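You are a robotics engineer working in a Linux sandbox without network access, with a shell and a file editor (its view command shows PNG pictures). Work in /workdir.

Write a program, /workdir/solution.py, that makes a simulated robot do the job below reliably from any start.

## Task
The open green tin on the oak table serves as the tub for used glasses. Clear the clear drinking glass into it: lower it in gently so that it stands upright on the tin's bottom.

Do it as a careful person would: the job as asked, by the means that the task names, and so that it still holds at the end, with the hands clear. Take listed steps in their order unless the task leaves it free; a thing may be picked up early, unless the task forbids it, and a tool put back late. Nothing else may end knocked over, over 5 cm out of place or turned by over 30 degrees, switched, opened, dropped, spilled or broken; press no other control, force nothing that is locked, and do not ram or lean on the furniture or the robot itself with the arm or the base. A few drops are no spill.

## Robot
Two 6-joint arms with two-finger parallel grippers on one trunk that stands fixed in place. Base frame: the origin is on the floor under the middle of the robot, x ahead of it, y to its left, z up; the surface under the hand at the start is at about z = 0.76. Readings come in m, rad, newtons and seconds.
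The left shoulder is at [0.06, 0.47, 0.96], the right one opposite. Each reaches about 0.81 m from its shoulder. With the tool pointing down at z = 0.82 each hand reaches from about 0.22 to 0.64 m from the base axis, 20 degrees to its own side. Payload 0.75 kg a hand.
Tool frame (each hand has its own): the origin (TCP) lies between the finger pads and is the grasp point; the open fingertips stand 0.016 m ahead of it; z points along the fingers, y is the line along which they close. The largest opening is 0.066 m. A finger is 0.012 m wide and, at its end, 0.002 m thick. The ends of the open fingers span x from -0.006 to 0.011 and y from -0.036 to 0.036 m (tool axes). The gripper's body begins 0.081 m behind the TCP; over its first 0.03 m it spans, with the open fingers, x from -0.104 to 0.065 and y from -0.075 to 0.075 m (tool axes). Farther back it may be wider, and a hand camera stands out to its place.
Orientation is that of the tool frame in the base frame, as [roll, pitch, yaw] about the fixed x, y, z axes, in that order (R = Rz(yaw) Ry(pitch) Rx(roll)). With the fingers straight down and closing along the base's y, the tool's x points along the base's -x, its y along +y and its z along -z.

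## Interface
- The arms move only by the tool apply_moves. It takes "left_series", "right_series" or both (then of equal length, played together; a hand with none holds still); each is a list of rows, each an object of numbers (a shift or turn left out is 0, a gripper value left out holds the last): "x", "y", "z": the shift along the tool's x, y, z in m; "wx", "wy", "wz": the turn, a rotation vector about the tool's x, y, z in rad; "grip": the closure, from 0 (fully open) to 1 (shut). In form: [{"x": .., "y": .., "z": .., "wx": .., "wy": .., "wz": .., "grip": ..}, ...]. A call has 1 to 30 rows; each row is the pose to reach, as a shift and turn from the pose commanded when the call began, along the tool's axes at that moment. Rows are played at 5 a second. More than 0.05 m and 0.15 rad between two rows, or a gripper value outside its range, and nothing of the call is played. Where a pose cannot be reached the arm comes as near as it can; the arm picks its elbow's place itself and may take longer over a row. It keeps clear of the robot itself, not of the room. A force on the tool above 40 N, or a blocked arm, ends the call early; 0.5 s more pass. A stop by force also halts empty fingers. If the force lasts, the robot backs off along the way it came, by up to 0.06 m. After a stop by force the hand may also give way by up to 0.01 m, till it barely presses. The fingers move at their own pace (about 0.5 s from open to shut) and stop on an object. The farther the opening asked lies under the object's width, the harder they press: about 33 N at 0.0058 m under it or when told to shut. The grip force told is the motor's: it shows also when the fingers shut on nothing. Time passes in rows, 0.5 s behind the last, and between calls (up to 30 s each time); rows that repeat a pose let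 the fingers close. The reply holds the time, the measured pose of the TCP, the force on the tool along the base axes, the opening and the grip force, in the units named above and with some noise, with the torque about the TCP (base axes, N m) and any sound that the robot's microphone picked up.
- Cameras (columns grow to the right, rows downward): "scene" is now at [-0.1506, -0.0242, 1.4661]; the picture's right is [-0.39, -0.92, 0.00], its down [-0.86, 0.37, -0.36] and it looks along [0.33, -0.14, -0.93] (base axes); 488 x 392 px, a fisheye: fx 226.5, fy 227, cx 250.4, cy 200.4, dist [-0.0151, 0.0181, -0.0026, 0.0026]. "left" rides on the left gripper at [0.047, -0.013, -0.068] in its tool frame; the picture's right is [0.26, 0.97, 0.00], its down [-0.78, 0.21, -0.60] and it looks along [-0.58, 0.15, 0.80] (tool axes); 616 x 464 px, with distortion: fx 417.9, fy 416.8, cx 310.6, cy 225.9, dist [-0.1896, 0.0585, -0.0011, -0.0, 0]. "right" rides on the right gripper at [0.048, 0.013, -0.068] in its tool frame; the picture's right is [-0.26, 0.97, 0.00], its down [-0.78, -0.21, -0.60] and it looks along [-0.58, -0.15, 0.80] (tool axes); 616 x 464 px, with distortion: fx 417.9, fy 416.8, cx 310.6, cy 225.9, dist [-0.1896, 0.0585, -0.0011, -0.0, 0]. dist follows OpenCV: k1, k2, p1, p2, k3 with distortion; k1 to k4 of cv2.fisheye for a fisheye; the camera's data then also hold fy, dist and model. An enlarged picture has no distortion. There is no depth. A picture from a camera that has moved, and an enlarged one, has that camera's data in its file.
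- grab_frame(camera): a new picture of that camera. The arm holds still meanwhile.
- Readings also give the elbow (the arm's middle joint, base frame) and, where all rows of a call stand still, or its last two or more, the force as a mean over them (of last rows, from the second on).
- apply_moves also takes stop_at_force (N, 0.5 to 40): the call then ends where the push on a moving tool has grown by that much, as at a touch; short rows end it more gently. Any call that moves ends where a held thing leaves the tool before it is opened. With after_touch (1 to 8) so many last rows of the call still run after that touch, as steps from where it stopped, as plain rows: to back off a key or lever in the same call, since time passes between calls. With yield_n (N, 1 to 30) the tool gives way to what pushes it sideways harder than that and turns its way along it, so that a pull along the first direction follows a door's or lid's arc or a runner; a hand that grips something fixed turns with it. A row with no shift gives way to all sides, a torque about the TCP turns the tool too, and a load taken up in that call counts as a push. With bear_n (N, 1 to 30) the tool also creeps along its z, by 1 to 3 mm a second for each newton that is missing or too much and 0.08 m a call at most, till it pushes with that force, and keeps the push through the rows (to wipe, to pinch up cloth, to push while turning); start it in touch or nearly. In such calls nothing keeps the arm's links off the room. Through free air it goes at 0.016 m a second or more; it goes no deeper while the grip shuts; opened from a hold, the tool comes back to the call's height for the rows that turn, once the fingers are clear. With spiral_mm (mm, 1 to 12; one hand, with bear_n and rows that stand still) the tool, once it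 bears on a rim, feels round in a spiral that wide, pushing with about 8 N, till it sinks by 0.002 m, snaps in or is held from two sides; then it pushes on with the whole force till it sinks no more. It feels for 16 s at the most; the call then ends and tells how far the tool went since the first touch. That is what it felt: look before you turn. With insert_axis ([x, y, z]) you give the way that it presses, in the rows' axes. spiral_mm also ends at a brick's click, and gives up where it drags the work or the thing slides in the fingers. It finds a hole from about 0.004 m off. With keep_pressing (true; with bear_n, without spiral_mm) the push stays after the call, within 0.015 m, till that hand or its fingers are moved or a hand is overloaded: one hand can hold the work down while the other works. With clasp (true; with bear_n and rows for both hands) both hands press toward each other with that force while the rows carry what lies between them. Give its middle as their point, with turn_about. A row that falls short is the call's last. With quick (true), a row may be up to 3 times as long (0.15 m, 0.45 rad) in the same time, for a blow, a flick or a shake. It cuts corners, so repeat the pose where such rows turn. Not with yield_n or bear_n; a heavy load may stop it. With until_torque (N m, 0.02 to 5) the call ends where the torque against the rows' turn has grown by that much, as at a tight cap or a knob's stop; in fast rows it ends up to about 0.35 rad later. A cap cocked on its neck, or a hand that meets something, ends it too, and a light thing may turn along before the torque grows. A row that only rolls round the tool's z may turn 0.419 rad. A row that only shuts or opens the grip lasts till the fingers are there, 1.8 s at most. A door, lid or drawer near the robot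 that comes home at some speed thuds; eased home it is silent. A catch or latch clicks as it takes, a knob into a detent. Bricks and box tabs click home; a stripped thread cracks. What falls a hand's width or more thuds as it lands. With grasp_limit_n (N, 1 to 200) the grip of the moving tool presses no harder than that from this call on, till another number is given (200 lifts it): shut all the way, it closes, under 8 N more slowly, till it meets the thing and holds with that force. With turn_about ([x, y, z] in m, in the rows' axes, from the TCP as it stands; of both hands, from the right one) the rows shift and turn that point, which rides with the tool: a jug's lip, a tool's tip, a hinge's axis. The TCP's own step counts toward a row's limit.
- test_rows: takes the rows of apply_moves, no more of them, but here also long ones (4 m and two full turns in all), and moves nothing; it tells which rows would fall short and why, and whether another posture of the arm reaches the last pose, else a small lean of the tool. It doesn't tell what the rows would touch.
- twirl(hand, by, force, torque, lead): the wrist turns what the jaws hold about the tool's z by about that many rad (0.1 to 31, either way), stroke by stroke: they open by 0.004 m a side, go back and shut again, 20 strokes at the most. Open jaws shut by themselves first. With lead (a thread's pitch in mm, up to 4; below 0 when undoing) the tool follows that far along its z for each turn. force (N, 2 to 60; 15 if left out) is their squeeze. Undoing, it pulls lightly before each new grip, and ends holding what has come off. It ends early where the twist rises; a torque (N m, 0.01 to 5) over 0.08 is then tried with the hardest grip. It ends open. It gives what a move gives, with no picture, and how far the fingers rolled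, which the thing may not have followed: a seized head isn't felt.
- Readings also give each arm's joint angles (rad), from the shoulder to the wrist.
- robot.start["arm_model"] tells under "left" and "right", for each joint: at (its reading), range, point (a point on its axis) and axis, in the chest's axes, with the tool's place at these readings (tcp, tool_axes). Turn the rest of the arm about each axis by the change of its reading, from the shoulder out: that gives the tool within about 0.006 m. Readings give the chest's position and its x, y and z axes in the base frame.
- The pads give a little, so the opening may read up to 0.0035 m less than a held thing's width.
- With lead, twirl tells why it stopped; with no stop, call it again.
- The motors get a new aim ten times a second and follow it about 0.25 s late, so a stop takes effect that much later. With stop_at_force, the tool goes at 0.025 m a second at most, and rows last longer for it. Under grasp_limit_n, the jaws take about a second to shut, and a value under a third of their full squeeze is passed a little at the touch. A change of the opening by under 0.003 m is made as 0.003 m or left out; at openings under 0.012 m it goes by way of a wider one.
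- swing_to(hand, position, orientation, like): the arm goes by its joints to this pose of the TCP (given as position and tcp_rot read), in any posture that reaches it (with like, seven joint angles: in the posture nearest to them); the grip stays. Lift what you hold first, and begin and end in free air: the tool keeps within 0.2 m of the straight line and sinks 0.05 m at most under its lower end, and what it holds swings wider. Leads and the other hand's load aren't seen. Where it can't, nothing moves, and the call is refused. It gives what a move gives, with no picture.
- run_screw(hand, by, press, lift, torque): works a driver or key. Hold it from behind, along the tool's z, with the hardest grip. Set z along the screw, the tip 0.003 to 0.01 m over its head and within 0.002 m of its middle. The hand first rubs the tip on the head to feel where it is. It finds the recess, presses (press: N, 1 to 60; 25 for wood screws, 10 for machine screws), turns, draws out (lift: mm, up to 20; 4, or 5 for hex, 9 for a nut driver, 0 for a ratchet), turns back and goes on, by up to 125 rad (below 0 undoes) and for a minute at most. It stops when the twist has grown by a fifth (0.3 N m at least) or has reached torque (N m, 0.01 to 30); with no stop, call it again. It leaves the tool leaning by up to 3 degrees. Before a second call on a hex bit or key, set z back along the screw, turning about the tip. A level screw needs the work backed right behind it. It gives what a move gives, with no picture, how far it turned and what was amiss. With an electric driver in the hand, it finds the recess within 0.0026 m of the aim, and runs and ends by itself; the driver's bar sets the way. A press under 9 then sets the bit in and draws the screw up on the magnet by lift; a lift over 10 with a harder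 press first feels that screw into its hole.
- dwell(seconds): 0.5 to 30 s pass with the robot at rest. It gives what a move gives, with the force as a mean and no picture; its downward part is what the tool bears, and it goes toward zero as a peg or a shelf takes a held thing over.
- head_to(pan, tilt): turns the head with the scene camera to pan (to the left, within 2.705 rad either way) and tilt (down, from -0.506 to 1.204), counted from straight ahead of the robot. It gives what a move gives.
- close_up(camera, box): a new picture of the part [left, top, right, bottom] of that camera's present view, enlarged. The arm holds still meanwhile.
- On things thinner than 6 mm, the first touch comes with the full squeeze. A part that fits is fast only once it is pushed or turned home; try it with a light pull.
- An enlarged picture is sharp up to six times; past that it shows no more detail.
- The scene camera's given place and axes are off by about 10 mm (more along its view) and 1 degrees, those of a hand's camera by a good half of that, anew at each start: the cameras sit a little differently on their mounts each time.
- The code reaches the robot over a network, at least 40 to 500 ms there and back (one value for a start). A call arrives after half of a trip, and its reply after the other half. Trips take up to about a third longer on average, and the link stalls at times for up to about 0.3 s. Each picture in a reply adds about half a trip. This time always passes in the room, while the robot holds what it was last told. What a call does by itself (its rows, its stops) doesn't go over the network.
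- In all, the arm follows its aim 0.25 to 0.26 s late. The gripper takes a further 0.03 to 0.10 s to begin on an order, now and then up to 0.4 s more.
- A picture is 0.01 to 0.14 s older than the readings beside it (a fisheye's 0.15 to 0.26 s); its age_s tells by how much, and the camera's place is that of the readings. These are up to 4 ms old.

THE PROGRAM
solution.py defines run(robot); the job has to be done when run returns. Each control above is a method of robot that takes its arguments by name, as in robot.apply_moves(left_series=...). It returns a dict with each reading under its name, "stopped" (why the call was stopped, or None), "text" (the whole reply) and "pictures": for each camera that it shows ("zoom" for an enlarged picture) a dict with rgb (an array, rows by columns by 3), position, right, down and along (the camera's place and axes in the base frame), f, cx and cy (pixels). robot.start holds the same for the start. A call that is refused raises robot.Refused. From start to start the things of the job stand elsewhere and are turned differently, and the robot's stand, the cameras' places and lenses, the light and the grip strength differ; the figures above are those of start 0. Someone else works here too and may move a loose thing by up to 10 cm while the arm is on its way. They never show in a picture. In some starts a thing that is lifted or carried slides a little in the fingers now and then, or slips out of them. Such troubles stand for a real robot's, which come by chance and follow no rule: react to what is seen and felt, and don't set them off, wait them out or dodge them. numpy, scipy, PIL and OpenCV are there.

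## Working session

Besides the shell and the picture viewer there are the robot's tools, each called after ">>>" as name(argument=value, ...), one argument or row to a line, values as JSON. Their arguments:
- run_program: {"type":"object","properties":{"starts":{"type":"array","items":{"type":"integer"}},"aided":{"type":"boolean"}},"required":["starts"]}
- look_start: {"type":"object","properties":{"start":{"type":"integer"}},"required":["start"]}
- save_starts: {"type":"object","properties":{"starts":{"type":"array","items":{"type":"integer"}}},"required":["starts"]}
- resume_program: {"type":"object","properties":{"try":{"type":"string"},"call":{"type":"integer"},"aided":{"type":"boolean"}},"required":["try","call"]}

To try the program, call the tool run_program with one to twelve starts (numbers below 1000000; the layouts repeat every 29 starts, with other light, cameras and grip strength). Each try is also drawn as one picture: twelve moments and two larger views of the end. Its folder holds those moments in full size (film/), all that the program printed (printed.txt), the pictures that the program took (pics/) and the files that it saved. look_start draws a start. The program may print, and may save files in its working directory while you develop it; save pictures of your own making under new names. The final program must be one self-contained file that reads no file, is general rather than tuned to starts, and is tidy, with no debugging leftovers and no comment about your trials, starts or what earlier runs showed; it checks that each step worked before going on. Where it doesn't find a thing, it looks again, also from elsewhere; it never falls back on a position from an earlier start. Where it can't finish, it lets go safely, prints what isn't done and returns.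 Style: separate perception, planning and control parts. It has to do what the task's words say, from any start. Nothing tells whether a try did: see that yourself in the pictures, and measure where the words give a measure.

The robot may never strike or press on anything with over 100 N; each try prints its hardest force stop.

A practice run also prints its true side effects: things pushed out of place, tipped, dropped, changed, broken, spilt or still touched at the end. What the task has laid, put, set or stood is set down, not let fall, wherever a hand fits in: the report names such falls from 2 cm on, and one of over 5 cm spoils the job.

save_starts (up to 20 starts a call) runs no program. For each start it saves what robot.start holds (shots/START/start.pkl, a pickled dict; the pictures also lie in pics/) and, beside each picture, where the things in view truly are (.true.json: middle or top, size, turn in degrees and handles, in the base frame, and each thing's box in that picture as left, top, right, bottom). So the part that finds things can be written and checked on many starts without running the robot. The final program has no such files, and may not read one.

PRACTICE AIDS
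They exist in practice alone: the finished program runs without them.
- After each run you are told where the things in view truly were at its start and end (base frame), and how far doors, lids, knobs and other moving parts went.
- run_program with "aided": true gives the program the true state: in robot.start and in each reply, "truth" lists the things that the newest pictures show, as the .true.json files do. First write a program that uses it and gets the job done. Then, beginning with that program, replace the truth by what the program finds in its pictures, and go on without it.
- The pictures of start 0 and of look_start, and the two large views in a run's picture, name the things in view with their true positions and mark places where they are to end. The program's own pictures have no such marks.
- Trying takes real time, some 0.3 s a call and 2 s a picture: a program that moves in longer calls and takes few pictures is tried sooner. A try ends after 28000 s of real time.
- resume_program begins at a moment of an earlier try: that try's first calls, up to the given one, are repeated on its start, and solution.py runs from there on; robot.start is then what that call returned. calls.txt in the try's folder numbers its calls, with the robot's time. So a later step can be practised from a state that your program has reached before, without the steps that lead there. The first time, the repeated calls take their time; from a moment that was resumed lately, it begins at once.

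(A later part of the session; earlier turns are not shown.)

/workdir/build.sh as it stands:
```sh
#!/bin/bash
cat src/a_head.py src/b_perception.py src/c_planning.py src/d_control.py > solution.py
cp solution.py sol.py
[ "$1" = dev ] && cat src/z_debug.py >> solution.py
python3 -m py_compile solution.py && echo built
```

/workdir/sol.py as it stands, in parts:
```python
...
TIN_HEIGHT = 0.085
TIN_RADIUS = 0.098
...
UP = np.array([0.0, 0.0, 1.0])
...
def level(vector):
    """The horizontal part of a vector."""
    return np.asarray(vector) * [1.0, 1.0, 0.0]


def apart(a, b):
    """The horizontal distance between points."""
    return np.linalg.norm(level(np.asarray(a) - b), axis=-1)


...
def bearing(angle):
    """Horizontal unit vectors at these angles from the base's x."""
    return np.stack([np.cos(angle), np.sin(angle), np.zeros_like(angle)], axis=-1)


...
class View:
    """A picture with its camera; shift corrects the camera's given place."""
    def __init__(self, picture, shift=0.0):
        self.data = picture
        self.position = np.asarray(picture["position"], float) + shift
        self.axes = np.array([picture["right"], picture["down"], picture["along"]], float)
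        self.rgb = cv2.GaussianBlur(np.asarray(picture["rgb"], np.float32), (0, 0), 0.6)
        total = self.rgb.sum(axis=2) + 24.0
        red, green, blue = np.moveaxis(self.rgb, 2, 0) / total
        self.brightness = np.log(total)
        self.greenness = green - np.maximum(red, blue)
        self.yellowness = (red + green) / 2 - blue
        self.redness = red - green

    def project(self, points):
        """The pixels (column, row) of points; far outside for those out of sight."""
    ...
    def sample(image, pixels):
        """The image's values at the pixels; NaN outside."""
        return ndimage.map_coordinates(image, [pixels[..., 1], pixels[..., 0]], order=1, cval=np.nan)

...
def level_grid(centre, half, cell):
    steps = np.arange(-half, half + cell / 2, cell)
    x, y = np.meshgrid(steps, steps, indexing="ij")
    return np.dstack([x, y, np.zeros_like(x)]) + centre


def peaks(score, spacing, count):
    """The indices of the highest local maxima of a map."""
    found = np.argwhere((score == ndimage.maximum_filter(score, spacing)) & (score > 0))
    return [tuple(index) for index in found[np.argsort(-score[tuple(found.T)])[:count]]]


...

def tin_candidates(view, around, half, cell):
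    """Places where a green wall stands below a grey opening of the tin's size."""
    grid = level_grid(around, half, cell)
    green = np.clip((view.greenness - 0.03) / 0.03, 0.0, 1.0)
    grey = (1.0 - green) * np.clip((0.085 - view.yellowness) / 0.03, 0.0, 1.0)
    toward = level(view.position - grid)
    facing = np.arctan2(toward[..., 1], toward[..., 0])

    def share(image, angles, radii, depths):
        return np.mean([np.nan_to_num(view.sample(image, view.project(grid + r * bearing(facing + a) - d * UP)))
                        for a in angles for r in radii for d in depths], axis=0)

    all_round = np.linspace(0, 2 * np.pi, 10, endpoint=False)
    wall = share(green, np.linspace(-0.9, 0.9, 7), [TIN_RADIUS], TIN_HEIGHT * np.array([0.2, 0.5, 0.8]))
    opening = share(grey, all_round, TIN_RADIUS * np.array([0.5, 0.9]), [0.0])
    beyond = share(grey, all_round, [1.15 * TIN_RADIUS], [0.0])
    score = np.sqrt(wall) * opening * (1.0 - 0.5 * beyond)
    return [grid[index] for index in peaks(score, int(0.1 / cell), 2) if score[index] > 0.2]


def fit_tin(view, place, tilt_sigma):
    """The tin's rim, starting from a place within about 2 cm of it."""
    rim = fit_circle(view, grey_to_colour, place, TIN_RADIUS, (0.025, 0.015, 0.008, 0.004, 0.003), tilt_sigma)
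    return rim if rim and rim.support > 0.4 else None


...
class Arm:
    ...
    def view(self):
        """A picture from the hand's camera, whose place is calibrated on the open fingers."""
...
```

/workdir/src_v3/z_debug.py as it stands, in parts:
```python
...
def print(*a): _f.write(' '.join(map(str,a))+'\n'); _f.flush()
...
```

```bash
cd /workdir && for s in 31 43 44 60; do echo == $s; grep -B2 -A0 -E " lift |STOP" runs/018_start$s/moves.txt | grep -v '^--' | cut -c1-140| head -34; done; grep -h STOPPED runs/018_start31/out.txt | cut -c1-60
```

```text
== 31
33.2 right locate str 0.568 cmd r 11 z -17 pos [ 712 -176  849] Fr -30.1 Fz 2.9 |F| 30.2 Fb 4.0 gap 0.066 gf 0.1 
35.3 right set_opening str 0.569 cmd r 0 z 0 pos [ 713 -176  849] Fr -20.5 Fz 4.9 |F| 21.1 Fb 5.6 gap 0.0075 gf 29.1 
38.0 right lift str 0.575 cmd r 4 z 73 pos [ 709 -179  878] Fr -3.4 Fz -13.3 |F| 13.7 Fb -12.9 gap 0.0067 gf 29.3 
39.0 right lift str 0.576 cmd r -0 z 12 pos [ 709 -179  891] Fr -4.2 Fz -11.9 |F| 12.6 Fb -11.3 gap 0.0066 gf 29.2 
40.0 right lift str 0.550 cmd r -23 z 9 pos [ 693 -188  908] Fr 31.1 Fz -5.0 |F| 31.5 Fb -9.4 gap 0.0066 gf 29.4 
44.2 right lift str 0.581 cmd r 26 z -20 pos [629  -6 918] Fr -35.5 Fz -1.7 |F| 35.5 Fb 3.0 gap 0.0066 gf 28.9 
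45.6 right lift str 0.584 cmd r 0 z -29 pos [629  -3 889] Fr -36.6 Fz -0.8 |F| 36.6 Fb 2.5 gap 0.0066 gf 29.2 
92.9 left locate str 0.575 cmd r 10 z -16 pos [610   4 848] Fr -32.9 Fz 3.2 |F| 33.0 Fb 4.5 gap 0.066 gf 0.1 
95.2 left set_opening str 0.576 cmd r 0 z 0 pos [610   3 848] Fr -30.1 Fz 2.7 |F| 30.2 Fb 3.9 gap 0.0072 gf 29.5 
97.8 left lift str 0.582 cmd r 7 z 72 pos [603   8 854] Fr 14.0 Fz -18.6 |F| 23.3 Fb -19.6 gap 0.0065 gf 29.1 
99.4 left lift str 0.584 cmd r 1 z 33 pos [600  10 859] Fr 3.6 Fz 1.9 |F| 4.1 Fb 1.6 gap 0.0063 gf 28.9 STOP
101.4 left lift str 0.591 cmd r 4 z 62 pos [595  13 875] Fr 3.6 Fz -14.8 |F| 15.2 Fb -15.1 gap 0.006 gf 29.1 
102.7 left lift str 0.593 cmd r 0 z 12 pos [595  13 884] Fr 6.5 Fz -14.6 |F| 16.0 Fb -15.4 gap 0.0058 gf 29.2 
104.7 left lower_to_touch str 0.591 cmd r 0 z -8 pos [595  13 879] Fr -30.9 Fz -5.4 |F| 31.4 Fb -1.3 gap 0.0056 gf 29.3 STOP
106.0 left lower_to_touch str 0.579 cmd r 1 z -7 pos [593  16 853] Fr -35.4 Fz -1.5 |F| 35.4 Fb 1.4 gap 0.0054 gf 29.8 STOP
143.0 left locate str 0.577 cmd r 11 z -16 pos [657  57 843] Fr -35.3 Fz 3.6 |F| 35.5 Fb 4.6 gap 0.066 gf 0.1 
145.2 left set_opening str 0.578 cmd r 0 z 0 pos [658  58 844] Fr -23.1 Fz 3.8 |F| 23.4 Fb 4.5 gap 0.0073 gf 28.5 
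147.8 left lift str 0.583 cmd r 7 z 72 pos [651  63 850] Fr 11.7 Fz -16.8 |F| 20.5 Fb -17.5 gap 0.0073 gf 29.4 
149.3 left lift str 0.585 cmd r 1 z 33 pos [648  65 854] Fr 16.0 Fz 0.4 |F| 16.0 Fb -0.9 gap 0.0073 gf 29.0 STOP
151.2 left lift str 0.591 cmd r 4 z 62 pos [643  69 869] Fr 6.3 Fz -14.0 |F| 15.4 Fb -14.6 gap 0.0073 gf 29.1 
152.4 left lift str 0.593 cmd r 0 z 14 pos [643  69 878] Fr 10.3 Fz -15.8 |F| 18.9 Fb -17.0 gap 0.0073 gf 29.0 
154.3 left lower_to_touch str 0.591 cmd r 0 z -8 pos [641  69 870] Fr -26.7 Fz -5.4 |F| 27.2 Fb -2.2 gap 0.0073 gf 28.9 STOP
155.7 left lower_to_touch str 0.578 cmd r 2 z -6 pos [640  72 848] Fr -36.6 Fz -1.0 |F| 36.7 Fb 1.7 gap 0.0073 gf 29.0 STOP
193.8 left locate str 0.576 cmd r 10 z -19 pos [590   8 844] Fr -33.4 Fz 1.4 |F| 33.4 Fb 3.4 gap 0.066 gf 0.1 
196.1 left set_opening str 0.577 cmd r 0 z 0 pos [590   7 844] Fr -31.1 Fz 2.5 |F| 31.2 Fb 4.4 gap 0.0065 gf 29.0 
198.6 left lift str 0.584 cmd r 6 z 72 pos [583  11 856] Fr 9.6 Fz -16.4 |F| 19.0 Fb -17.3 gap 0.006 gf 29.1 
199.9 left lift str 0.587 cmd r 1 z 27 pos [582  12 867] Fr 26.2 Fz -19.1 |F| 32.4 Fb -22.1 gap 0.006 gf 29.2 
201.4 left lift str 0.589 cmd r 0 z 16 pos [581  13 874] Fr 1.7 Fz 1.0 |F| 2.1 Fb 0.8 gap 0.006 gf 29.4 STOP
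202.5 left lift str 0.570 cmd r -27 z 10 pos [567  23 849] Fr -31.9 Fz -2.4 |F| 31.9 Fb 0.6 gap 0.0056 gf 29.4 STOP
203.7 left lift str 0.550 cmd r -8 z 9 pos [563  27 844] Fr 29.7 Fz -3.5 |F| 29.9 Fb -5.6 gap 0.0056 gf 28.8 
206.8 left lift str 0.556 cmd r -5 z 125 pos [558  32 946] Fr -0.9 Fz -13.3 |F| 13.4 Fb -12.7 gap 0.0055 gf 29.2 
208.2 left lift str 0.560 cmd r 4 z 23 pos [562  28 968] Fr -1.2 Fz -12.3 |F| 12.4 Fb -11.5 gap 0.0055 gf 28.8 
== 43
30.6 right locate str 0.547 cmd r 10 z -18 pos [ 675 -172  842] Fr -26.8 Fz 3.4 |F| 27.1 Fb 4.7 gap 0.0661 gf 0.1 
32.3 right set_opening str 0.549 cmd r 0 z 0 pos [ 676 -172  842] Fr -1.5 Fz 5.0 |F| 5.3 Fb 5.1 gap 0.0056 gf 34.2 
34.7 right lift str 0.555 cmd r 5 z 72 pos [ 670 -176  869] Fr -2.5 Fz -12.3 |F| 12.5 Fb -11.9 gap 0.0053 gf 33.1 
35.8 right lift str 0.557 cmd r 0 z 13 pos [ 671 -176  882] Fr -1.2 Fz -12.5 |F| 12.6 Fb -12.2 gap 0.0053 gf 33.1 
39.5 right lift str 0.587 cmd r 83 z 8 pos [631  -7 919] Fr -34.3 Fz -2.3 |F| 34.4 Fb 2.5 gap 0.0053 gf 32.6 
40.8 right lift str 0.587 cmd r -5 z -38 pos [628  -5 886] Fr -9.8 Fz 0.7 |F| 9.9 Fb 1.6 gap 0.0053 gf 33.1 
41.7 right lift str 0.585 cmd r -4 z -5 pos [626  -7 879] Fr 10.1 Fz 1.9 |F| 10.3 Fb 1.0 gap 0.0053 gf 33.0 
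95.9 left locate str 0.586 cmd r 11 z -16 pos [651   7 850] Fr -28.5 Fz 4.9 |F| 29.0 Fb 4.9 gap 0.0661 gf 0.1 
98.0 left set_opening str 0.586 cmd r 0 z 0 pos [654   9 849] Fr 4.2 Fz 2.8 |F| 5.0 Fb 2.8 gap 0.0073 gf 32.8 
100.4 left lift str 0.590 cmd r 7 z 76 pos [647  14 858] Fr 17.3 Fz -18.4 |F| 25.3 Fb -19.0 gap 0.0064 gf 32.7 
101.6 left lift str 0.590 cmd r 1 z 35 pos [644  17 854] Fr -14.4 Fz 1.9 |F| 14.6 Fb 2.5 gap 0.0062 gf 32.9 STOP
103.5 left lift str 0.595 cmd r 5 z 71 pos [639  22 863] Fr 24.2 Fz -18.7 |F| 30.6 Fb -20.4 gap 0.0056 gf 33.1 
104.8 left lift str 0.599 cmd r 0 z 29 pos [639  21 882] Fr 32.3 Fz -19.2 |F| 37.6 Fb -22.6 gap 0.0053 gf 33.6 
106.3 left lower_to_touch str 0.598 cmd r -0 z -7 pos [638  22 881] Fr -9.8 Fz -2.1 |F| 10.1 Fb -1.0 gap 0.005 gf 33.0 STOP
107.6 left lower_to_touch str 0.586 cmd r 1 z -6 pos [637  26 856] Fr -32.3 Fz 0.2 |F| 32.3 Fb 2.0 gap 0.0045 gf 32.9 STOP
141.4 right locate str 0.565 cmd r 10 z -16 pos [645 -76 844] Fr -29.0 Fz 2.9 |F| 29.2 Fb 4.1 gap 0.0661 gf 0.0 
143.8 right set_opening str 0.566 cmd r 0 z 0 pos [648 -78 844] Fr -23.2 Fz 2.3 |F| 23.4 Fb 3.2 gap 0.0053 gf 32.2 
146.1 right lift str 0.574 cmd r 5 z 72 pos [644 -80 870] Fr -1.6 Fz -12.7 |F| 12.8 Fb -12.5 gap 0.005 gf 33.1 
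147.2 right lift str 0.575 cmd r 0 z 13 pos [644 -80 883] Fr -0.2 Fz -12.6 |F| 12.6 Fb -12.5 gap 0.005 gf 32.9 
148.3 right lift str 0.564 cmd r -20 z 10 pos [638 -86 888] Fr -31.0 Fz -2.5 |F| 31.1 Fb 1.5 gap 0.005 gf 33.2 STOP
149.6 right lift str 0.550 cmd r -12 z 10 pos [625 -94 853] Fr -23.7 Fz -2.0 |F| 23.7 Fb -0.2 gap 0.005 gf 32.7 STOP
152.1 right lift str 0.584 cmd r 51 z 39 pos [630  -6 885] Fr -35.9 Fz -0.9 |F| 36.0 Fb 2.2 gap 0.005 gf 32.9 
194.6 left locate str 0.577 cmd r 8 z -20 pos [592  33 841] Fr -28.9 Fz 2.8 |F| 29.1 Fb 4.9 gap 0.0661 gf 0.1 
196.6 left set_opening str 0.577 cmd r 0 z 0 pos [592  32 841] Fr -23.8 Fz 2.8 |F| 23.9 Fb 4.6 gap 0.0059 gf 33.6 
198.9 left lift str 0.586 cmd r 5 z 74 pos [587  34 872] Fr 2.9 Fz -12.8 |F| 13.1 Fb -13.1 gap 0.0053 gf 32.8 
200.2 left lift str 0.567 cmd r -29 z 9 pos [575  43 867] Fr 1.6 Fz 0.8 |F| 1.8 Fb 0.6 gap 0.005 gf 33.1 STOP
201.1 left lift str 0.533 cmd r -14 z 10 pos [552  60 840] Fr 24.4 Fz -4.2 |F| 24.8 Fb -6.2 gap 0.005 gf 32.9 
204.3 left lift str 0.551 cmd r 2 z 127 pos [549  63 950] Fr 20.1 Fz -5.5 |F| 20.8 Fb -10.9 gap 0.0048 gf 33.4 
205.4 left lift str 0.551 cmd r 4 z 17 pos [552  62 965] Fr 9.2 Fz -8.5 |F| 12.5 Fb -10.9 gap 0.0048 gf 33.0 
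== 44
45.1 right locate str 0.550 cmd r 8 z -21 pos [ 653 -141  841] Fr -22.7 Fz 2.2 |F| 22.8 Fb 3.6 gap 0.066 gf 0.1 
46.6 right set_opening str 0.550 cmd r 0 z 0 pos [ 654 -141  841] Fr -3.0 Fz 4.1 |F| 5.1 Fb 4.3 gap 0.0077 gf 30.8 
48.7 right lift str 0.556 cmd r 5 z 74 pos [ 648 -144  876] Fr 0.9 Fz -11.5 |F| 11.5 Fb -11.5 gap 0.0074 gf 30.5 
51.6 right lift str 0.586 cmd r 64 z 16 pos [625 -11 919] Fr -5.6 Fz 1.3 |F| 5.8 Fb 2.1 gap 0.0074 gf 30.6 
52.7 right lift str 0.585 cmd r -6 z -36 pos [621 -11 886] Fr 4.2 Fz 2.8 |F| 5.1 Fb 2.3 gap 0.0074 gf 31.1 
90.3 left locate str 0.574 cmd r 8 z -19 pos [624  60 843] Fr -28.3 Fz 4.6 |F| 28.7 Fb 6.4 gap 0.066 gf 0.2 
92.0 left set_opening str 0.575 cmd r 0 z 0 pos [625  59 845] Fr -7.8 Fz 4.7 |F| 9.2 Fb 5.2 gap 0.0056 gf 31.6 
93.9 left lift str 0.582 cmd r 4 z 72 pos [621  63 874] Fr -2.1 Fz -11.6 |F| 11.8 Fb -11.2 gap 0.0059 gf 30.7 
94.8 left lift str 0.569 cmd r -27 z 10 pos [612  70 878] Fr -28.9 Fz -2.3 |F| 29.0 Fb 1.6 gap 0.0056 gf 30.6 STOP
96.0 left lift str 0.551 cmd r -16 z 10 pos [596  81 849] Fr -26.6 Fz -2.1 |F| 26.7 Fb 0.4 gap 0.0053 gf 30.8 STOP
98.9 left lift str 0.558 cmd r -3 z 120 pos [595  85 934] Fr -0.1 Fz -12.5 |F| 12.6 Fb -12.1 gap 0.0053 gf 31.0 
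100.3 left lift str 0.562 cmd r 2 z 35 pos [597  80 968] Fr 2.2 Fz -12.4 |F| 12.6 Fb -12.5 gap 0.0053 gf 31.2 
== 60
45.2 right locate str 0.569 cmd r 11 z -17 pos [ 712 -176  848] Fr -31.5 Fz 2.9 |F| 31.7 Fb 4.1 gap 0.066 gf 0.0 
47.1 right set_opening str 0.570 cmd r 0 z 0 pos [ 713 -175  848] Fr -15.9 Fz 4.5 |F| 16.5 Fb 5.1 gap 0.0076 gf 32.9 
49.3 right lift str 0.575 cmd r 5 z 74 pos [ 708 -179  878] Fr -4.3 Fz -12.2 |F| 12.9 Fb -11.7 gap 0.0065 gf 32.9 
50.1 right lift str 0.576 cmd r -0 z 11 pos [ 708 -180  888] Fr -4.4 Fz -11.9 |F| 12.7 Fb -11.3 gap 0.0065 gf 32.9 
51.1 right lift str 0.565 cmd r -22 z 10 pos [ 702 -186  890] Fr -31.4 Fz -2.1 |F| 31.5 Fb 1.8 gap 0.0064 gf 33.4 STOP
52.2 right lift str 0.549 cmd r -13 z 10 pos [ 686 -193  849] Fr -23.4 Fz -2.4 |F| 23.5 Fb -1.0 gap 0.0064 gf 32.9 STOP
56.2 right lift str 0.586 cmd r 28 z 42 pos [628  -1 896] Fr -37.2 Fz -1.6 |F| 37.2 Fb 2.2 gap 0.0064 gf 33.3 
57.0 right lift str 0.585 cmd r -1 z -7 pos [627   0 892] Fr 13.1 Fz 2.6 |F| 13.3 Fb 1.3 gap 0.0064 gf 32.8 
91.8 left survey str 0.588 cmd r -6 z 103 pos [609  33 956] Fr -1.9 Fz -9.3 |F| 9.5 Fb -8.5 gap 0.066 gf 0.1 
93.0 left survey str 0.590 cmd r -1 z 36 pos [610  34 992] Fr -2.8 Fz -9.5 |F| 9.9 Fb -8.2 gap 0.066 gf 0.1 
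94.2 left survey str 0.586 cmd r -526 z 101 pos [ 604   38 1008] Fr -34.0 Fz -6.9 |F| 34.7 Fb 4.4 gap 0.066 gf 0.1 STOP
112.7 right locate str 0.565 cmd r 10 z -17 pos [652 -74 849] Fr -29.3 Fz 3.5 |F| 29.5 Fb 4.6 gap 0.066 gf 0.1 
114.5 right set_opening str 0.567 cmd r 0 z 0 pos [654 -74 849] Fr -6.3 Fz 4.4 |F| 7.7 Fb 4.6 gap 0.0068 gf 32.9 
116.6 right lift str 0.573 cmd r 5 z 72 pos [650 -77 878] Fr -3.3 Fz -12.0 |F| 12.5 Fb -11.6 gap 0.0055 gf 32.9 
117.4 right lift str 0.576 cmd r -0 z 11 pos [652 -76 895] Fr -4.9 Fz -9.1 |F| 10.4 Fb -8.4 gap 0.0113 gf 0.0 
141.0 right locate str 0.573 cmd r 12 z -14 pos [ 697 -122  853] Fr -31.1 Fz 2.9 |F| 31.3 Fb 3.9 gap 0.0659 gf 0.0 
142.6 right set_opening str 0.574 cmd r 0 z 0 pos [ 697 -120  853] Fr -28.2 Fz 4.1 |F| 28.5 Fb 5.0 gap 0.006 gf 32.7 
144.6 right lift str 0.580 cmd r 6 z 71 pos [ 691 -125  869] Fr 5.0 Fz -15.4 |F| 16.2 Fb -15.8 gap 0.0055 gf 33.0 
145.6 right lift str 0.581 cmd r 1 z 22 pos [ 690 -126  873] Fr 20.6 Fz -20.8 |F| 29.3 Fb -22.6 gap 0.0055 gf 33.5 
146.6 right lift str 0.584 cmd r 0 z 18 pos [ 689 -126  882] Fr 29.8 Fz -22.4 |F| 37.3 Fb -25.5 gap 0.0055 gf 33.1 
147.5 right lift str 0.580 cmd r -24 z 10 pos [ 687 -128  879] Fr -34.0 Fz -0.7 |F| 34.0 Fb 2.8 gap 0.0053 gf 33.3 STOP
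148.3 right lift str 0.550 cmd r -21 z 9 pos [ 669 -139  857] Fr 30.0 Fz -9.2 |F| 31.4 Fb -11.0 gap 0.0054 gf 33.0 
151.4 right lift str 0.580 cmd r 30 z 36 pos [626  -3 922] Fr -35.5 Fz -1.6 |F| 35.6 Fb 3.2 gap 0.0053 gf 32.9 
153.0 right lift str 0.584 cmd r 1 z -30 pos [624   2 891] Fr -37.1 Fz -1.4 |F| 37.2 Fb 2.1 gap 0.0053 gf 33.3 
196.0 left locate str 0.572 cmd r 10 z -14 pos [611  13 848] Fr -32.5 Fz 2.6 |F| 32.6 Fb 3.9 gap 0.066 gf 0.0 
197.8 left set_opening str 0.573 cmd r 0 z 0 pos [613  13 848] Fr -2.7 Fz 5.2 |F| 5.9 Fb 5.3 gap 0.0065 gf 32.6 
200.1 left lift str 0.578 cmd r 7 z 73 pos [604  18 854] Fr 15.7 Fz -18.4 |F| 24.2 Fb -19.5 gap 0.0064 gf 32.7 
201.5 left lift str 0.581 cmd r 1 z 34 pos [602  19 860] Fr 14.2 Fz 1.2 |F| 14.2 Fb -0.1 gap 0.0064 gf 32.7 STOP
203.3 left lift str 0.587 cmd r 3 z 61 pos [598  22 883] Fr -3.2 Fz -11.9 |F| 12.4 Fb -11.3 gap 0.0064 gf 32.8 
204.2 left lift str 0.578 cmd r -26 z 10 pos [592  25 881] Fr -33.3 Fz -2.7 |F| 33.4 Fb 1.8 gap 0.0062 gf 33.3 STOP
205.3 left lift str 0.557 cmd r -17 z 10 pos [580  35 855] Fr -30.0 Fz -0.9 |F| 30.1 Fb 1.7 gap 0.0062 gf 32.4 STOP
208.4 left lift str 0.562 cmd r -4 z 121 pos [587  32 936] Fr -1.1 Fz -12.8 |F| 12.9 Fb -12.3 gap 0.0062 gf 33.5 
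209.8 left lift str 0.563 cmd r 2 z 41 pos [587  28 975] Fr 2.6 Fz -11.2 |F| 11.5 Fb -11.5 gap 0.0062 gf 32.5 
  STOPPED apply_moves stopped in row 3 (left hand): the forc
  STOPPED apply_moves stopped in row 2 (left hand): the forc
  STOPPED apply_moves stopped in row 3 (left hand): the forc
  STOPPED apply_moves stopped in row 3 (left hand): the forc
  STOPPED apply_moves stopped in row 2 (left hand): the forc
  STOPPED apply_moves stopped in row 3 (left hand): the forc
  STOPPED apply_moves stopped in row 2 (left hand): the forc
  STOPPED apply_moves stopped in row 1 (left hand): the forc
```

```bash
cd /workdir && cat sheet.py; ls runs/018_start73/pics | head -12; ls runs/018_start60/pics | head -30
```

```text
import sys,cv2,numpy as np,glob
d=sys.argv[1]; pats=sys.argv[2:]
fs=[]
for p in pats: fs+=sorted(glob.glob(f'{d}/pics/{p}*.png'))
ims=[]
for f in fs:
    i=cv2.imread(f); s=min(400/i.shape[1],320/i.shape[0]); i=cv2.resize(i,None,fx=s,fy=s,interpolation=cv2.INTER_AREA)
    i=cv2.copyMakeBorder(i,0,320-i.shape[0],0,400-i.shape[1],0); cv2.putText(i,f.split('/')[-1][:-4],(3,16),0,.55,(0,255,255),2); ims.append(i)
while len(ims)%4: ims.append(np.zeros((320,400,3),np.uint8))
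cv2.imwrite('view/a.png',np.vstack([np.hstack(ims[k:k+4]) for k in range(0,len(ims),4)]))
000_left.json
000_left.png
000_right.json
000_right.png
000_scene.json
000_scene.png
005_scene.json
005_scene.png
007_scene.json
007_scene.png
008_zoom.json
008_zoom.png
000_left.json
000_left.png
000_right.json
000_right.png
000_scene.json
000_scene.png
005_scene.json
005_scene.png
007_scene.json
007_scene.png
008_zoom.json
008_zoom.png
009_zoom.json
009_zoom.png
010_zoom.json
010_zoom.png
012_left.json
012_left.png
013_zoom.json
013_zoom.png
014_scene.json
014_scene.png
016_zoom.json
016_zoom.png
017_zoom.json
017_zoom.png
018_zoom.json
018_zoom.png
021_left.json
021_left.png
```

```bash
cd /workdir; python3 - <<'P'
import cv2,numpy as np
a=[cv2.imread(f) for f in ['runs/018_start73/pics/005_scene.png','runs/018_start73/pics/008_zoom.png','runs/018_start60/pics/012_left.png','runs/018_start60/pics/013_zoom.png']]
a=[cv2.resize(i,None,fx=440/i.shape[0],fy=440/i.shape[0]) for i in a]
r1=np.hstack(a[:2]); r2=np.hstack(a[2:]); w=max(r1.shape[1],r2.shape[1])
cv2.imwrite('view/a.png',np.vstack([cv2.copyMakeBorder(r,0,0,0,w-r.shape[1],0) for r in (r1,r2)]))
P
head -24 runs/018_start60/out.txt | cut -c1-160
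```

```text
survey t 7.9 glass [ 725 -172  852] err [ 20 -16   0] tin [700 177 845] err [ 17 -12   0] tilt 0
plan right 50.0 -1 [632  22 760] left
  locate None err None skew [0. 0. 0.] off [  3   0 -12] 0.79
Setback: the hand and the scene camera do not see the tin alike.
  truth {'name': 'tumbler', 'centre': [0.705, -0.156, 0.806], 'size': [0.08, 0.078, 0.092], 'yaw': 67.0, 'tilt': 0, 'foot_top_z': [0.76, 0.852]}
survey t 15.8 glass [ 725 -173  852] err [ 20 -17   0] tin [700 177 845] err [ 17 -12   0] tilt 0
plan right 50.0 -1 [632  22 760] left
  locate None err None skew [0. 0. 0.] off [  3   0 -12] 0.79
Setback: the hand and the scene camera do not see the tin alike.
  truth {'name': 'tumbler', 'centre': [0.705, -0.156, 0.806], 'size': [0.08, 0.078, 0.092], 'yaw': 67.0, 'tilt': 0, 'foot_top_z': [0.76, 0.852]}
survey t 23.4 glass [ 725 -173  852] err [ 20 -17   0] tin [700 177 845] err [ 17 -12   0] tilt 0
plan right 50.0 -1 [632  22 760] left
  locate [683 203 840] err [ 0 14 -5] skew [ 4.6  1.8 -1.6] off [  3   0 -12] 0.79
align shift [-17  26   3] tin err [ 0 14  0]
survey t 30.8 glass [ 708 -147  852] err [3 9 0] tin [683 203 845] err [ 0 14  0] tilt 0
plan right 47.5 -1 [615  28 760] left
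  locate [ 698 -145  852] err [-7 11  0] skew [ 4.9 -2.8 -2.6] off [ 8  1 -4] 0.76
  locate [ 700 -145  854] err [-5 11  2] skew [ 4.4 -3.6 -3.1] off [ 8  1 -4] 0.77
 preclose t45.2 gap 0.066 F 4.1 tcp [ 712 -176  848] str 0.569 | glass [ 705 -156  806] tilt 0 foot 0.76 intool [32 17 30]
 closed t47.1 gap 0.0076 F 5.1 tcp [ 713 -175  848] str 0.570 | glass [ 706 -158  808] tilt 3 foot 0.759 intool [31 15 28]
  hold lean 45.0
  STOPPED apply_moves stopped in row 1 (right hand): the force on the tool passed its limit at 40 N (the readings are from after the stop); the commanded pose i
  STOPPED apply_moves stopped in row 1 (right hand): the force on the tool passed its limit at 40 N (the readings are from after the stop); the commanded pose i
 lifted t52.2 gap 0.0064 F -1.0 tcp [ 686 -193  849] str 0.549 | glass [ 681 -175  807] tilt 1 foot 0.76 intool [28 16 33]
```

View /workdir/view/a.png

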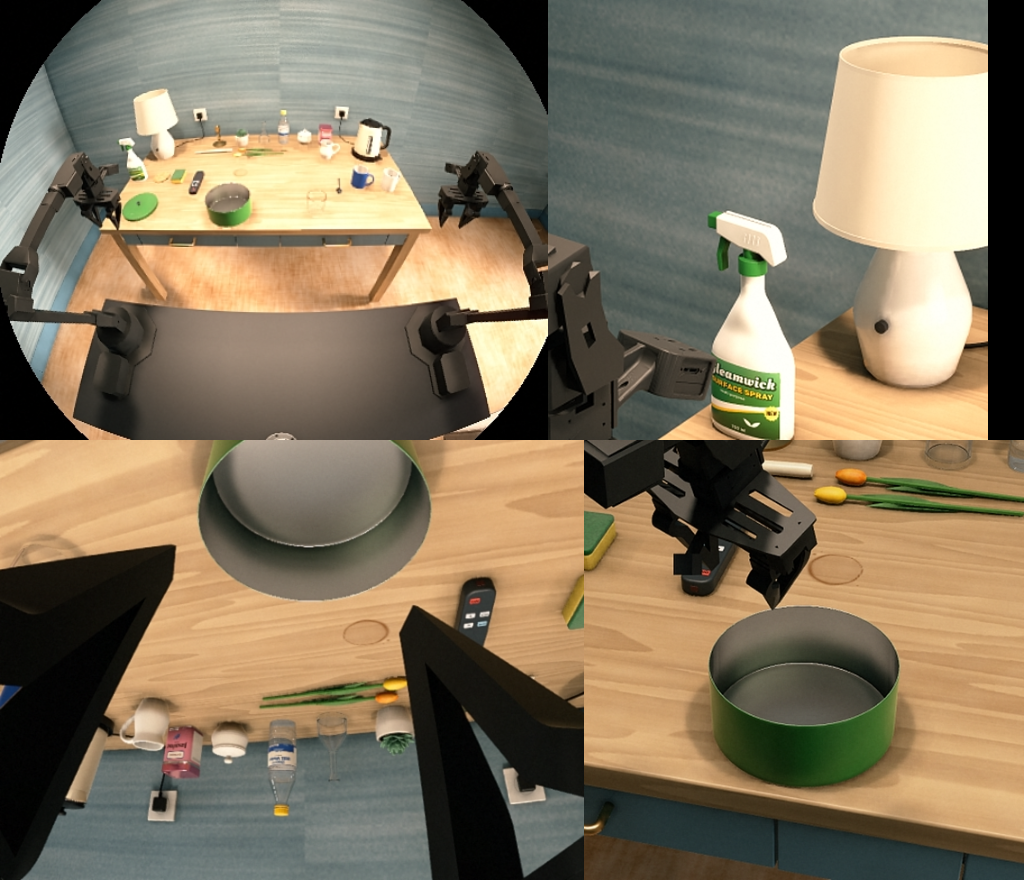

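>>> save_starts(
  starts=[73,1000,1001,1002,1003,1004,1005,1006,1007,1008,1009,1010,1011,1012,1013,1014,1015,1016,1017,1018],
)

```text
shots/73: start.pkl, pics/000_scene.true.json, pics/000_right.true.json, pics/000_left.true.json
shots/1000: start.pkl, pics/000_scene.true.json, pics/000_right.true.json, pics/000_left.true.json
shots/1001: start.pkl, pics/000_scene.true.json, pics/000_right.true.json, pics/000_left.true.json
shots/1002: start.pkl, pics/000_scene.true.json, pics/000_right.true.json, pics/000_left.true.json
shots/1003: start.pkl, pics/000_scene.true.json, pics/000_right.true.json, pics/000_left.true.json
shots/1004: start.pkl, pics/000_scene.true.json, pics/000_right.true.json, pics/000_left.true.json
shots/1005: start.pkl, pics/000_scene.true.json, pics/000_right.true.json, pics/000_left.true.json
shots/1006: start.pkl, pics/000_scene.true.json, pics/000_right.true.json, pics/000_left.true.json
shots/1007: start.pkl, pics/000_scene.true.json, pics/000_right.true.json, pics/000_left.true.json
shots/1008: start.pkl, pics/000_scene.true.json, pics/000_right.true.json, pics/000_left.true.json
shots/1009: start.pkl, pics/000_scene.true.json, pics/000_right.true.json, pics/000_left.true.json
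shots/1010: start.pkl, pics/000_scene.true.json, pics/000_right.true.json, pics/000_left.true.json
shots/1011: start.pkl, pics/000_scene.true.json, pics/000_right.true.json, pics/000_left.true.json
shots/1012: start.pkl, pics/000_scene.true.json, pics/000_right.true.json, pics/000_left.true.json
shots/1013: start.pkl, pics/000_scene.true.json, pics/000_right.true.json, pics/000_left.true.json
shots/1014: start.pkl, pics/000_scene.true.json, pics/000_right.true.json, pics/000_left.true.json
shots/1015: start.pkl, pics/000_scene.true.json, pics/000_right.true.json, pics/000_left.true.json
shots/1016: start.pkl, pics/000_scene.true.json, pics/000_right.true.json, pics/000_left.true.json
shots/1017: start.pkl, pics/000_scene.true.json, pics/000_right.true.json, pics/000_left.true.json
shots/1018: start.pkl, pics/000_scene.true.json, pics/000_right.true.json, pics/000_left.true.json
```

>>> save_starts(
  starts=[1019,1020,1021,1022,1023,1024,1025,1026,1027,1028,1029,1030,1031,1032,1033,1034,1035,1036,1037,1038],
)

```text
shots/1019: start.pkl, pics/000_scene.true.json, pics/000_right.true.json, pics/000_left.true.json
shots/1020: start.pkl, pics/000_scene.true.json, pics/000_right.true.json, pics/000_left.true.json
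shots/1021: start.pkl, pics/000_scene.true.json, pics/000_right.true.json, pics/000_left.true.json
shots/1022: start.pkl, pics/000_scene.true.json, pics/000_right.true.json, pics/000_left.true.json
shots/1023: start.pkl, pics/000_scene.true.json, pics/000_right.true.json, pics/000_left.true.json
shots/1024: start.pkl, pics/000_scene.true.json, pics/000_right.true.json, pics/000_left.true.json
shots/1025: start.pkl, pics/000_scene.true.json, pics/000_right.true.json, pics/000_left.true.json
shots/1026: start.pkl, pics/000_scene.true.json, pics/000_right.true.json, pics/000_left.true.json
shots/1027: start.pkl, pics/000_scene.true.json, pics/000_right.true.json, pics/000_left.true.json
shots/1028: start.pkl, pics/000_scene.true.json, pics/000_right.true.json, pics/000_left.true.json
shots/1029: start.pkl, pics/000_scene.true.json, pics/000_right.true.json, pics/000_left.true.json
shots/1030: start.pkl, pics/000_scene.true.json, pics/000_right.true.json, pics/000_left.true.json
shots/1031: start.pkl, pics/000_scene.true.json, pics/000_right.true.json, pics/000_left.true.json
shots/1032: start.pkl, pics/000_scene.true.json, pics/000_right.true.json, pics/000_left.true.json
shots/1033: start.pkl, pics/000_scene.true.json, pics/000_right.true.json, pics/000_left.true.json
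shots/1034: start.pkl, pics/000_scene.true.json, pics/000_right.true.json, pics/000_left.true.json
shots/1035: start.pkl, pics/000_scene.true.json, pics/000_right.true.json, pics/000_left.true.json
shots/1036: start.pkl, pics/000_scene.true.json, pics/000_right.true.json, pics/000_left.true.json
shots/1037: start.pkl, pics/000_scene.true.json, pics/000_right.true.json, pics/000_left.true.json
shots/1038: start.pkl, pics/000_scene.true.json, pics/000_right.true.json, pics/000_left.true.json
```

>>> save_starts(
  starts=[1039,1040,1041,1042,1043,1044,1045,1046,1047,1048,1049,1050,1051,1052,1053,1054,1055,1056,1057,1058],
)

```text
shots/1039: start.pkl, pics/000_scene.true.json, pics/000_right.true.json, pics/000_left.true.json
shots/1040: start.pkl, pics/000_scene.true.json, pics/000_right.true.json, pics/000_left.true.json
shots/1041: start.pkl, pics/000_scene.true.json, pics/000_right.true.json, pics/000_left.true.json
shots/1042: start.pkl, pics/000_scene.true.json, pics/000_right.true.json, pics/000_left.true.json
shots/1043: start.pkl, pics/000_scene.true.json, pics/000_right.true.json, pics/000_left.true.json
shots/1044: start.pkl, pics/000_scene.true.json, pics/000_right.true.json, pics/000_left.true.json
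shots/1045: start.pkl, pics/000_scene.true.json, pics/000_right.true.json, pics/000_left.true.json
shots/1046: start.pkl, pics/000_scene.true.json, pics/000_right.true.json, pics/000_left.true.json
shots/1047: start.pkl, pics/000_scene.true.json, pics/000_right.true.json, pics/000_left.true.json
shots/1048: start.pkl, pics/000_scene.true.json, pics/000_right.true.json, pics/000_left.true.json
shots/1049: start.pkl, pics/000_scene.true.json, pics/000_right.true.json, pics/000_left.true.json
shots/1050: start.pkl, pics/000_scene.true.json, pics/000_right.true.json, pics/000_left.true.json
shots/1051: start.pkl, pics/000_scene.true.json, pics/000_right.true.json, pics/000_left.true.json
shots/1052: start.pkl, pics/000_scene.true.json, pics/000_right.true.json, pics/000_left.true.json
shots/1053: start.pkl, pics/000_scene.true.json, pics/000_right.true.json, pics/000_left.true.json
shots/1054: start.pkl, pics/000_scene.true.json, pics/000_right.true.json, pics/000_left.true.json
shots/1055: start.pkl, pics/000_scene.true.json, pics/000_right.true.json, pics/000_left.true.json
shots/1056: start.pkl, pics/000_scene.true.json, pics/000_right.true.json, pics/000_left.true.json
shots/1057: start.pkl, pics/000_scene.true.json, pics/000_right.true.json, pics/000_left.true.json
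shots/1058: start.pkl, pics/000_scene.true.json, pics/000_right.true.json, pics/000_left.true.json
```

```bash
cd /workdir && cat shots/73/pics/000_scene.true.json | head -c 700; echo; cat > col.py <<'P'
import sol,pickle,json,glob,numpy as np
from sol import *
np.set_printoptions(precision=3,suppress=True,linewidth=200)
def load(d):
    st=pickle.load(open(d+'/start.pkl','rb')); tr=json.load(open(d+'/pics/000_scene.true.json'))
    tr=tr if isinstance(tr,list) else tr.get('things',tr)
    return st,{t['name']:t for t in tr}
if __name__=='__main__':
  R=[]
  for d in sorted(glob.glob('shots/*'),key=lambda d:int(d[6:])):
    st,tr=load(d); v=View(st['pictures']['scene'])
    if 'games tin' not in tr: print(d,'no tin'); continue
    c=np.array(tr['games tin']['centre'])+.043*UP
    ring=bearing(np.linspace(0,6.28,20)); f=level(v.position-c); fa=np.arctan2(f[1],f[0])
    ins=np.vstack([c+r*ring for r in(.02,.04,.06)]); wall=np.vstack([c+.098*bearing(fa+np.linspace(-.7,.7,9))-dd*UP for dd in(.035,.05,.06)])
    oak=c+.17*bearing(fa+np.linspace(1.6,4.7,20))
    m=lambda im,p:np.nanmedian(v.sample(im,v.project(p)))
    R.append([int(d[6:]),m(v.yellowness,ins),m(v.yellowness,oak),m(v.yellowness,wall),m(v.greenness,wall),m(v.greenness,ins),m(v.greenness,oak),m(v.redness,ins),m(v.redness,oak),m(v.brightness,ins),m(v.brightness,oak)])
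  R=np.array(R); print('id yin yoak ywall gwall gin goak rin roak bin boak')
  print(np.nanpercentile(R,[0,5,25,50,75,95,100],axis=0)); print(R[np.argsort(-R[:,1])[:10]]); print(R[np.argsort(R[:,2]-R[:,1])[:8]])
P
python3 col.py
```

```text
{"time_s": 0.0, "things": [{"name": "tumbler", "centre": [0.675, -0.151, 0.806], "size": [0.08, 0.078, 0.092], "yaw": 40.0, "tilt": 0, "foot_top_z": [0.76, 0.852], "box": [257, 237, 273, 262]}, {"name": "games tin", "centre": [0.681, 0.223, 0.802], "size": [0.196, 0.196, 0.085], "yaw": 129.0, "tilt": 0, "foot_top_z": [0.76, 0.845], "box": [166, 233, 209, 275]}]}
id yin yoak ywall gwall gin goak rin roak bin boak
[[   0.      -0.015    0.077    0.109   -0.113   -0.055   -0.133   -0.043    0.       4.953    5.789]
 [   4.95     0.013    0.096    0.131   -0.06    -0.037   -0.107   -0.02     0.038    5.428    6.054]
 [  24.75     0.037    0.12     0.159    0.066   -0.017   -0.089   -0.001    0.061    5.576    6.158]
 [1008.5      0.047    0.133    0.181    0.122   -0.008   -0.078    0.008    0.078    5.712    6.247]
 [1033.25     0.056    0.142    0.193    0.172    0.001   -0.061    0.017    0.089    5.812    6.334]
 [1053.05     0.073    0.155    0.211    0.229    0.015   -0.038    0.037    0.107    5.95     6.484]
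 [1058.       0.083    0.165    0.224    0.244    0.027   -0.       0.055    0.133    6.184    6.576]]
[[1001.       0.083    0.156    0.192    0.147   -0.008   -0.094    0.008    0.094    5.483    6.206]
 [1019.       0.083    0.162    0.217    0.2     -0.026   -0.115    0.026    0.115    5.486    6.171]
 [  73.       0.08     0.079    0.189    0.113   -0.055   -0.023    0.055    0.023    5.732    6.519]
 [  16.       0.078    0.137    0.183    0.192   -0.036   -0.073    0.036    0.073    5.763    6.338]
 [1013.       0.077    0.151    0.189    0.155   -0.004   -0.102    0.004    0.102    5.241    6.063]
 [1046.       0.073    0.149    0.192    0.187   -0.014   -0.093    0.014    0.093    5.462    6.088]
 [1031.       0.071    0.148    0.18     0.186   -0.025   -0.091    0.025    0.091    5.788    6.231]
 [1021.       0.07     0.165    0.193   -0.113   -0.048   -0.133    0.048    0.133    5.641    6.214]
 [1000.       0.068    0.127    0.148   -0.046   -0.02    -0.06     0.02     0.06     5.591    6.38 ]
 [1051.       0.066    0.158    0.208    0.109   -0.04    -0.12     0.04     0.12     5.721    6.224]]
[[  73.       0.08     0.079    0.189    0.113   -0.055   -0.023    0.055    0.023    5.732    6.519]
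 [1029.       0.058    0.086    0.129    0.069   -0.022   -0.025    0.022    0.025    5.917    6.452]
 [1004.       0.036    0.077    0.183    0.143   -0.012   -0.       0.012    0.       6.184    6.576]
 [1000.       0.068    0.127    0.148   -0.046   -0.02    -0.06     0.02     0.06     5.591    6.38 ]
 [  16.       0.078    0.137    0.183    0.192   -0.036   -0.073    0.036    0.073    5.763    6.338]
 [1037.       0.051    0.11     0.183    0.096   -0.014   -0.031    0.014    0.031    5.901    6.512]
 [  24.       0.054    0.117    0.184    0.166   -0.      -0.06     0.       0.06     5.7      6.159]
 [1008.       0.054    0.118    0.148   -0.044   -0.037   -0.045    0.037    0.045    6.167    6.497]]
```

```bash
cd /workdir && python3 - <<'P'
p='src/b_perception.py'; s=open(p).read()
s=s.replace('''        self.yellowness = (red + green) / 2 - blue
        self.redness = red - green
''','''        self.glare = np.clip((self.rgb[..., 0] - 230.0) / 20.0, 0.0, 1.0)
        self.yellowness = (red + green) / 2 - blue
        self.yellowness *= 1.0 + 0.7 * self.glare * (self.yellowness < 0.12)     # glare bleaches the oak
        self.redness = red - green
''')
old=s[s.index('def tin_candidates'):s.index('def fit_tin')]
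new='''def tin_candidates(view, around, half, cell):
    """Places where a green wall stands below an evenly grey opening of the tin's size, best first."""
    grid = level_grid(around, half, cell)
    green = np.clip((view.greenness - 0.03) / 0.03, 0.0, 1.0)
    toward = level(view.position - grid)
    facing = np.arctan2(toward[..., 1], toward[..., 0])

    def pixels(angles, radii, depths):
        return np.array([view.project(grid + TIN_RADIUS * r * bearing(facing + a) - TIN_HEIGHT * d * UP)
                         for a in angles for r in radii for d in depths])

    all_round = np.linspace(0, 2 * np.pi, 10, endpoint=False)
    wall = view.sample(green, pixels(np.linspace(-0.9, 0.9, 7), [1.0], [0.2, 0.5, 0.8]))
    inside, beyond = pixels(all_round, [0.5, 0.9], [0.0]), pixels(all_round, [1.15], [0.0])
    tint = np.nan_to_num(view.sample(view.yellowness, inside), nan=1.0)
    grey = np.minimum(np.percentile(tint, 30, axis=0), 0.09)      # as the light of the day shows it
    opening = np.clip((grey + 0.05 - tint) / 0.025, 0.0, 1.0) * (1.0 - np.nan_to_num(view.sample(green, inside)))
    outline = np.clip((np.nan_to_num(view.sample(view.yellowness, beyond)) - grey - 0.02) / 0.03, 0.0, 1.0)
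    score = np.sqrt(np.nan_to_num(wall, nan=0.15).mean(axis=0)) * opening.mean(axis=0) * (0.2 + 0.8 * outline.mean(axis=0))
    return [grid[index] for index in peaks(score, int(0.1 / cell), 3) if score[index] > 0.15]


'''
s=s.replace(old,new)
open(p,'w').write(s)
P
cp sol.py sol_old.py; ./build.sh; cat > tw.py <<'P'
import sol,sol_old,glob,numpy as np,time
from col import load
from multiprocessing import Pool
def f(d):
    st,tr=load(d); c=np.array(tr['games tin']['centre']); out=[]
    for m in (sol_old,sol):
        t=time.time(); C=m.tin_candidates(m.View(st['pictures']['scene']),np.array([.3,0,.845]),1.1,.016)
        k=[i for i,x in enumerate(C) if m.apart(x,c)<.06]
        out.append((k[0] if k else -1,len(C),round(time.time()-t,2)))
    return d[6:],out
with Pool(8) as p: R=p.map(f,sorted(glob.glob('shots/*'),key=lambda d:int(d[6:])))
for i in (0,1): print('first',sum(r[1][i][0]==0 for r in R),'later',sum(r[1][i][0]>0 for r in R),'miss',[r[0] for r in R if r[1][i][0]<0],'n',np.mean([r[1][i][1] for r in R]),R[0][1][i][2])
P
nproc; python3 tw.py
```

```text
built
2
first 93 later 2 miss ['73', '1001', '1021', '1026', '1046'] n 2.0 0.78
first 99 later 1 miss [] n 2.99 0.73
```

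```bash
cd /workdir && cat runs/018_start60/pics/013_zoom.json | head -c 600; echo; ls runs/018_start60/pics | sed 's/.*\.\(.*\..*\)/\1/' | grep -c true; cat rings.py | head -20
```

```text
{"position": [-0.1118, 0.0231, 1.5096], "right": [0.2361, -0.9717, 0.0], "down": [-0.6011, -0.1461, -0.7857], "along": [0.7635, 0.1855, -0.6185], "f": 1136.3, "cx": 197.8, "cy": 229.9, "age_s": 0.196}
0
from off3 import *
from multiprocessing import Pool
def one(d):
    try: L=load(d)
    except Exception as ex: return []
    out=[]; n=0; seen=set()
    for e in L:
        if e['name']!='close_up' or e['tag'] not in('tin_near','survey','plan','set_opening','let_go'): continue
        v=View(e['pic'],e['shift']); around=v.onto(v.position+v.axes[2],RIM_Z)
        g=e['truth'].get('tumbler'); key=(tuple(np.round(around/0.08)),None if g is None else tuple(g['centre']))
        if key in seen: continue
        seen.add(key); n+=1
        if n>14: break
        for r in find_rims(v,around,0.22,0.015):
            p=v.onto(r.centre,RIM_Z); true=g is not None and apart(v.onto(r.centre,g['centre'][2]+.046),np.array(g['centre']))<0.05
            if true and g['centre'][2]>0.815: continue
            out.append((d[5:],true,true and g['centre'][2]>0.808,round(r.centre[2]-RIM_Z,3),round(r.support,2),np.round(p[:2],2).tolist(),round(float(nearest_shoulder(p)),2),e['tag'],e['file'][-14:],round(float(apart(p,around)),2)))
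    return out
if __name__=='__main__':
    R=sum(Pool(8).map(one,sorted(sum([glob.glob(f'runs/{r}_*') for r in sys.argv[1:]],[]))),[])
```

```bash
cd /workdir && head -16 off3.py; cat > tz.py <<'P'
from off3 import load
import sol,sol_old,sys,glob,numpy as np
from multiprocessing import Pool
def one(d):
    try: L=load(d)
    except Exception: return []
    out=[]; n={}
    for e in L:
        t=e['truth'].get('games tin')
        if t is None: continue
        c=np.array(t['centre'])+[0,0,.043]; hand=e['args'].get('camera')!='scene'
        if hand and e['tag']!='align_head' or not hand and e['name']!='close_up': continue
        v=sol.View(e['pic'],0 if hand else e['shift']); px=v.project(c)
        if not hand and np.linalg.norm(px-244)>70: continue
        n[hand]=n.get(hand,0)+1
        if n[hand]>3: continue
        r=[]
        for m in (sol_old,sol):
            v=m.View(e['pic'],0 if hand else e['shift']); res=None
            for i,p in enumerate(m.tin_candidates(v,c+[.01,-.01,0],.16 if hand else .14,.007)):
                k=m.fit_tin(v,p,.08 if hand else .015)
                if k and abs(k.centre[2]-c[2])<.06: res=(i,k); break
            r.append(res)
        out.append((e['file'],hand,r))
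    return out
if __name__=='__main__':
    R=sum(Pool(2).map(one,sorted(sum([glob.glob(f'runs/{r}_*') for r in sys.argv[1:]],[]))),[])
    for hand in (0,1):
        Q=[r for r in R if r[1]==hand]; B=[r for r in Q if r[2][0] and r[2][1]]
        print('hand',hand,len(Q),'old miss',[r[0] for r in Q if not r[2][0]],'new miss',[r[0] for r in Q if not r[2][1]])
        print(' diff mm',np.percentile([1000*np.linalg.norm(r[2][0][1].centre-r[2][1][1].centre) for r in B],[50,90,100]).round(1),'support',[np.percentile([r[2][i][1].support for r in B],[0,10,50]).round(2) for i in (0,1)],'not first',sum(r[2][1][0]>0 for r in B))
P
time python3 tz.py 010 018
```

```text
# offline table map + plan on the 'plan' close-ups of runs:  off3.py run_dir:index ...
import sys,glob,pickle,json,cv2,numpy as np
from sol import *
def load(d):
    L=pickle.load(open(d+'/log.pkl','rb')); fs=[f for f in sorted(glob.glob(d+'/pics/*.png')) if not f.split('/')[-1].startswith('000')]
    assert len(fs)==len(L),(len(fs),len(L))
    for e,f in zip(L,fs):
        e['pic']=dict(list(e['pics'].values())[0],rgb=cv2.imread(f)[...,::-1]); e['file']=f
    return L
if __name__=='__main__':
  ims=[]
  for a in sys.argv[1:]:
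    d,k=a.split(':'); L=load(glob.glob('runs/'+d)[0]); P=[e for e in L if e['tag']=='plan' and e['name']=='close_up']; e=P[min(int(k),len(P)-1)]
    out=[l for l in open(glob.glob('runs/'+d)[0]+'/out.txt').read().split('\n') if l.startswith('survey')][min(int(k),len(P)-1)]
    import re; n=[np.array(x.split(),float)/1000 for x in re.findall(r'(?:glass|tin) \[([^\]]*)\]',out)]; g,t=n
    v=View(e['pic'],e['shift']); mid=at_height((g+t)/2,TABLE_Z); m=map_table(v,mid,g); leg=plan_leg(g,t,m,Counter())
hand 0 57 old miss [] new miss []
 diff mm [0.1 0.6 4.2] support [array([0.77, 0.81, 0.88]), array([0.74, 0.8 , 0.9 ])] not first 0
hand 1 24 old miss ['runs/018_start60/pics/012_left.png', 'runs/018_start60/pics/021_left.png', 'runs/018_start60/pics/030_left.png'] new miss []
 diff mm [0.1 3.4 4.6] support [array([0.64, 0.79, 0.89]), array([0.78, 0.84, 0.91])] not first 0
real	0m17.381s
user	0m27.515s
sys	0m1.495s
```

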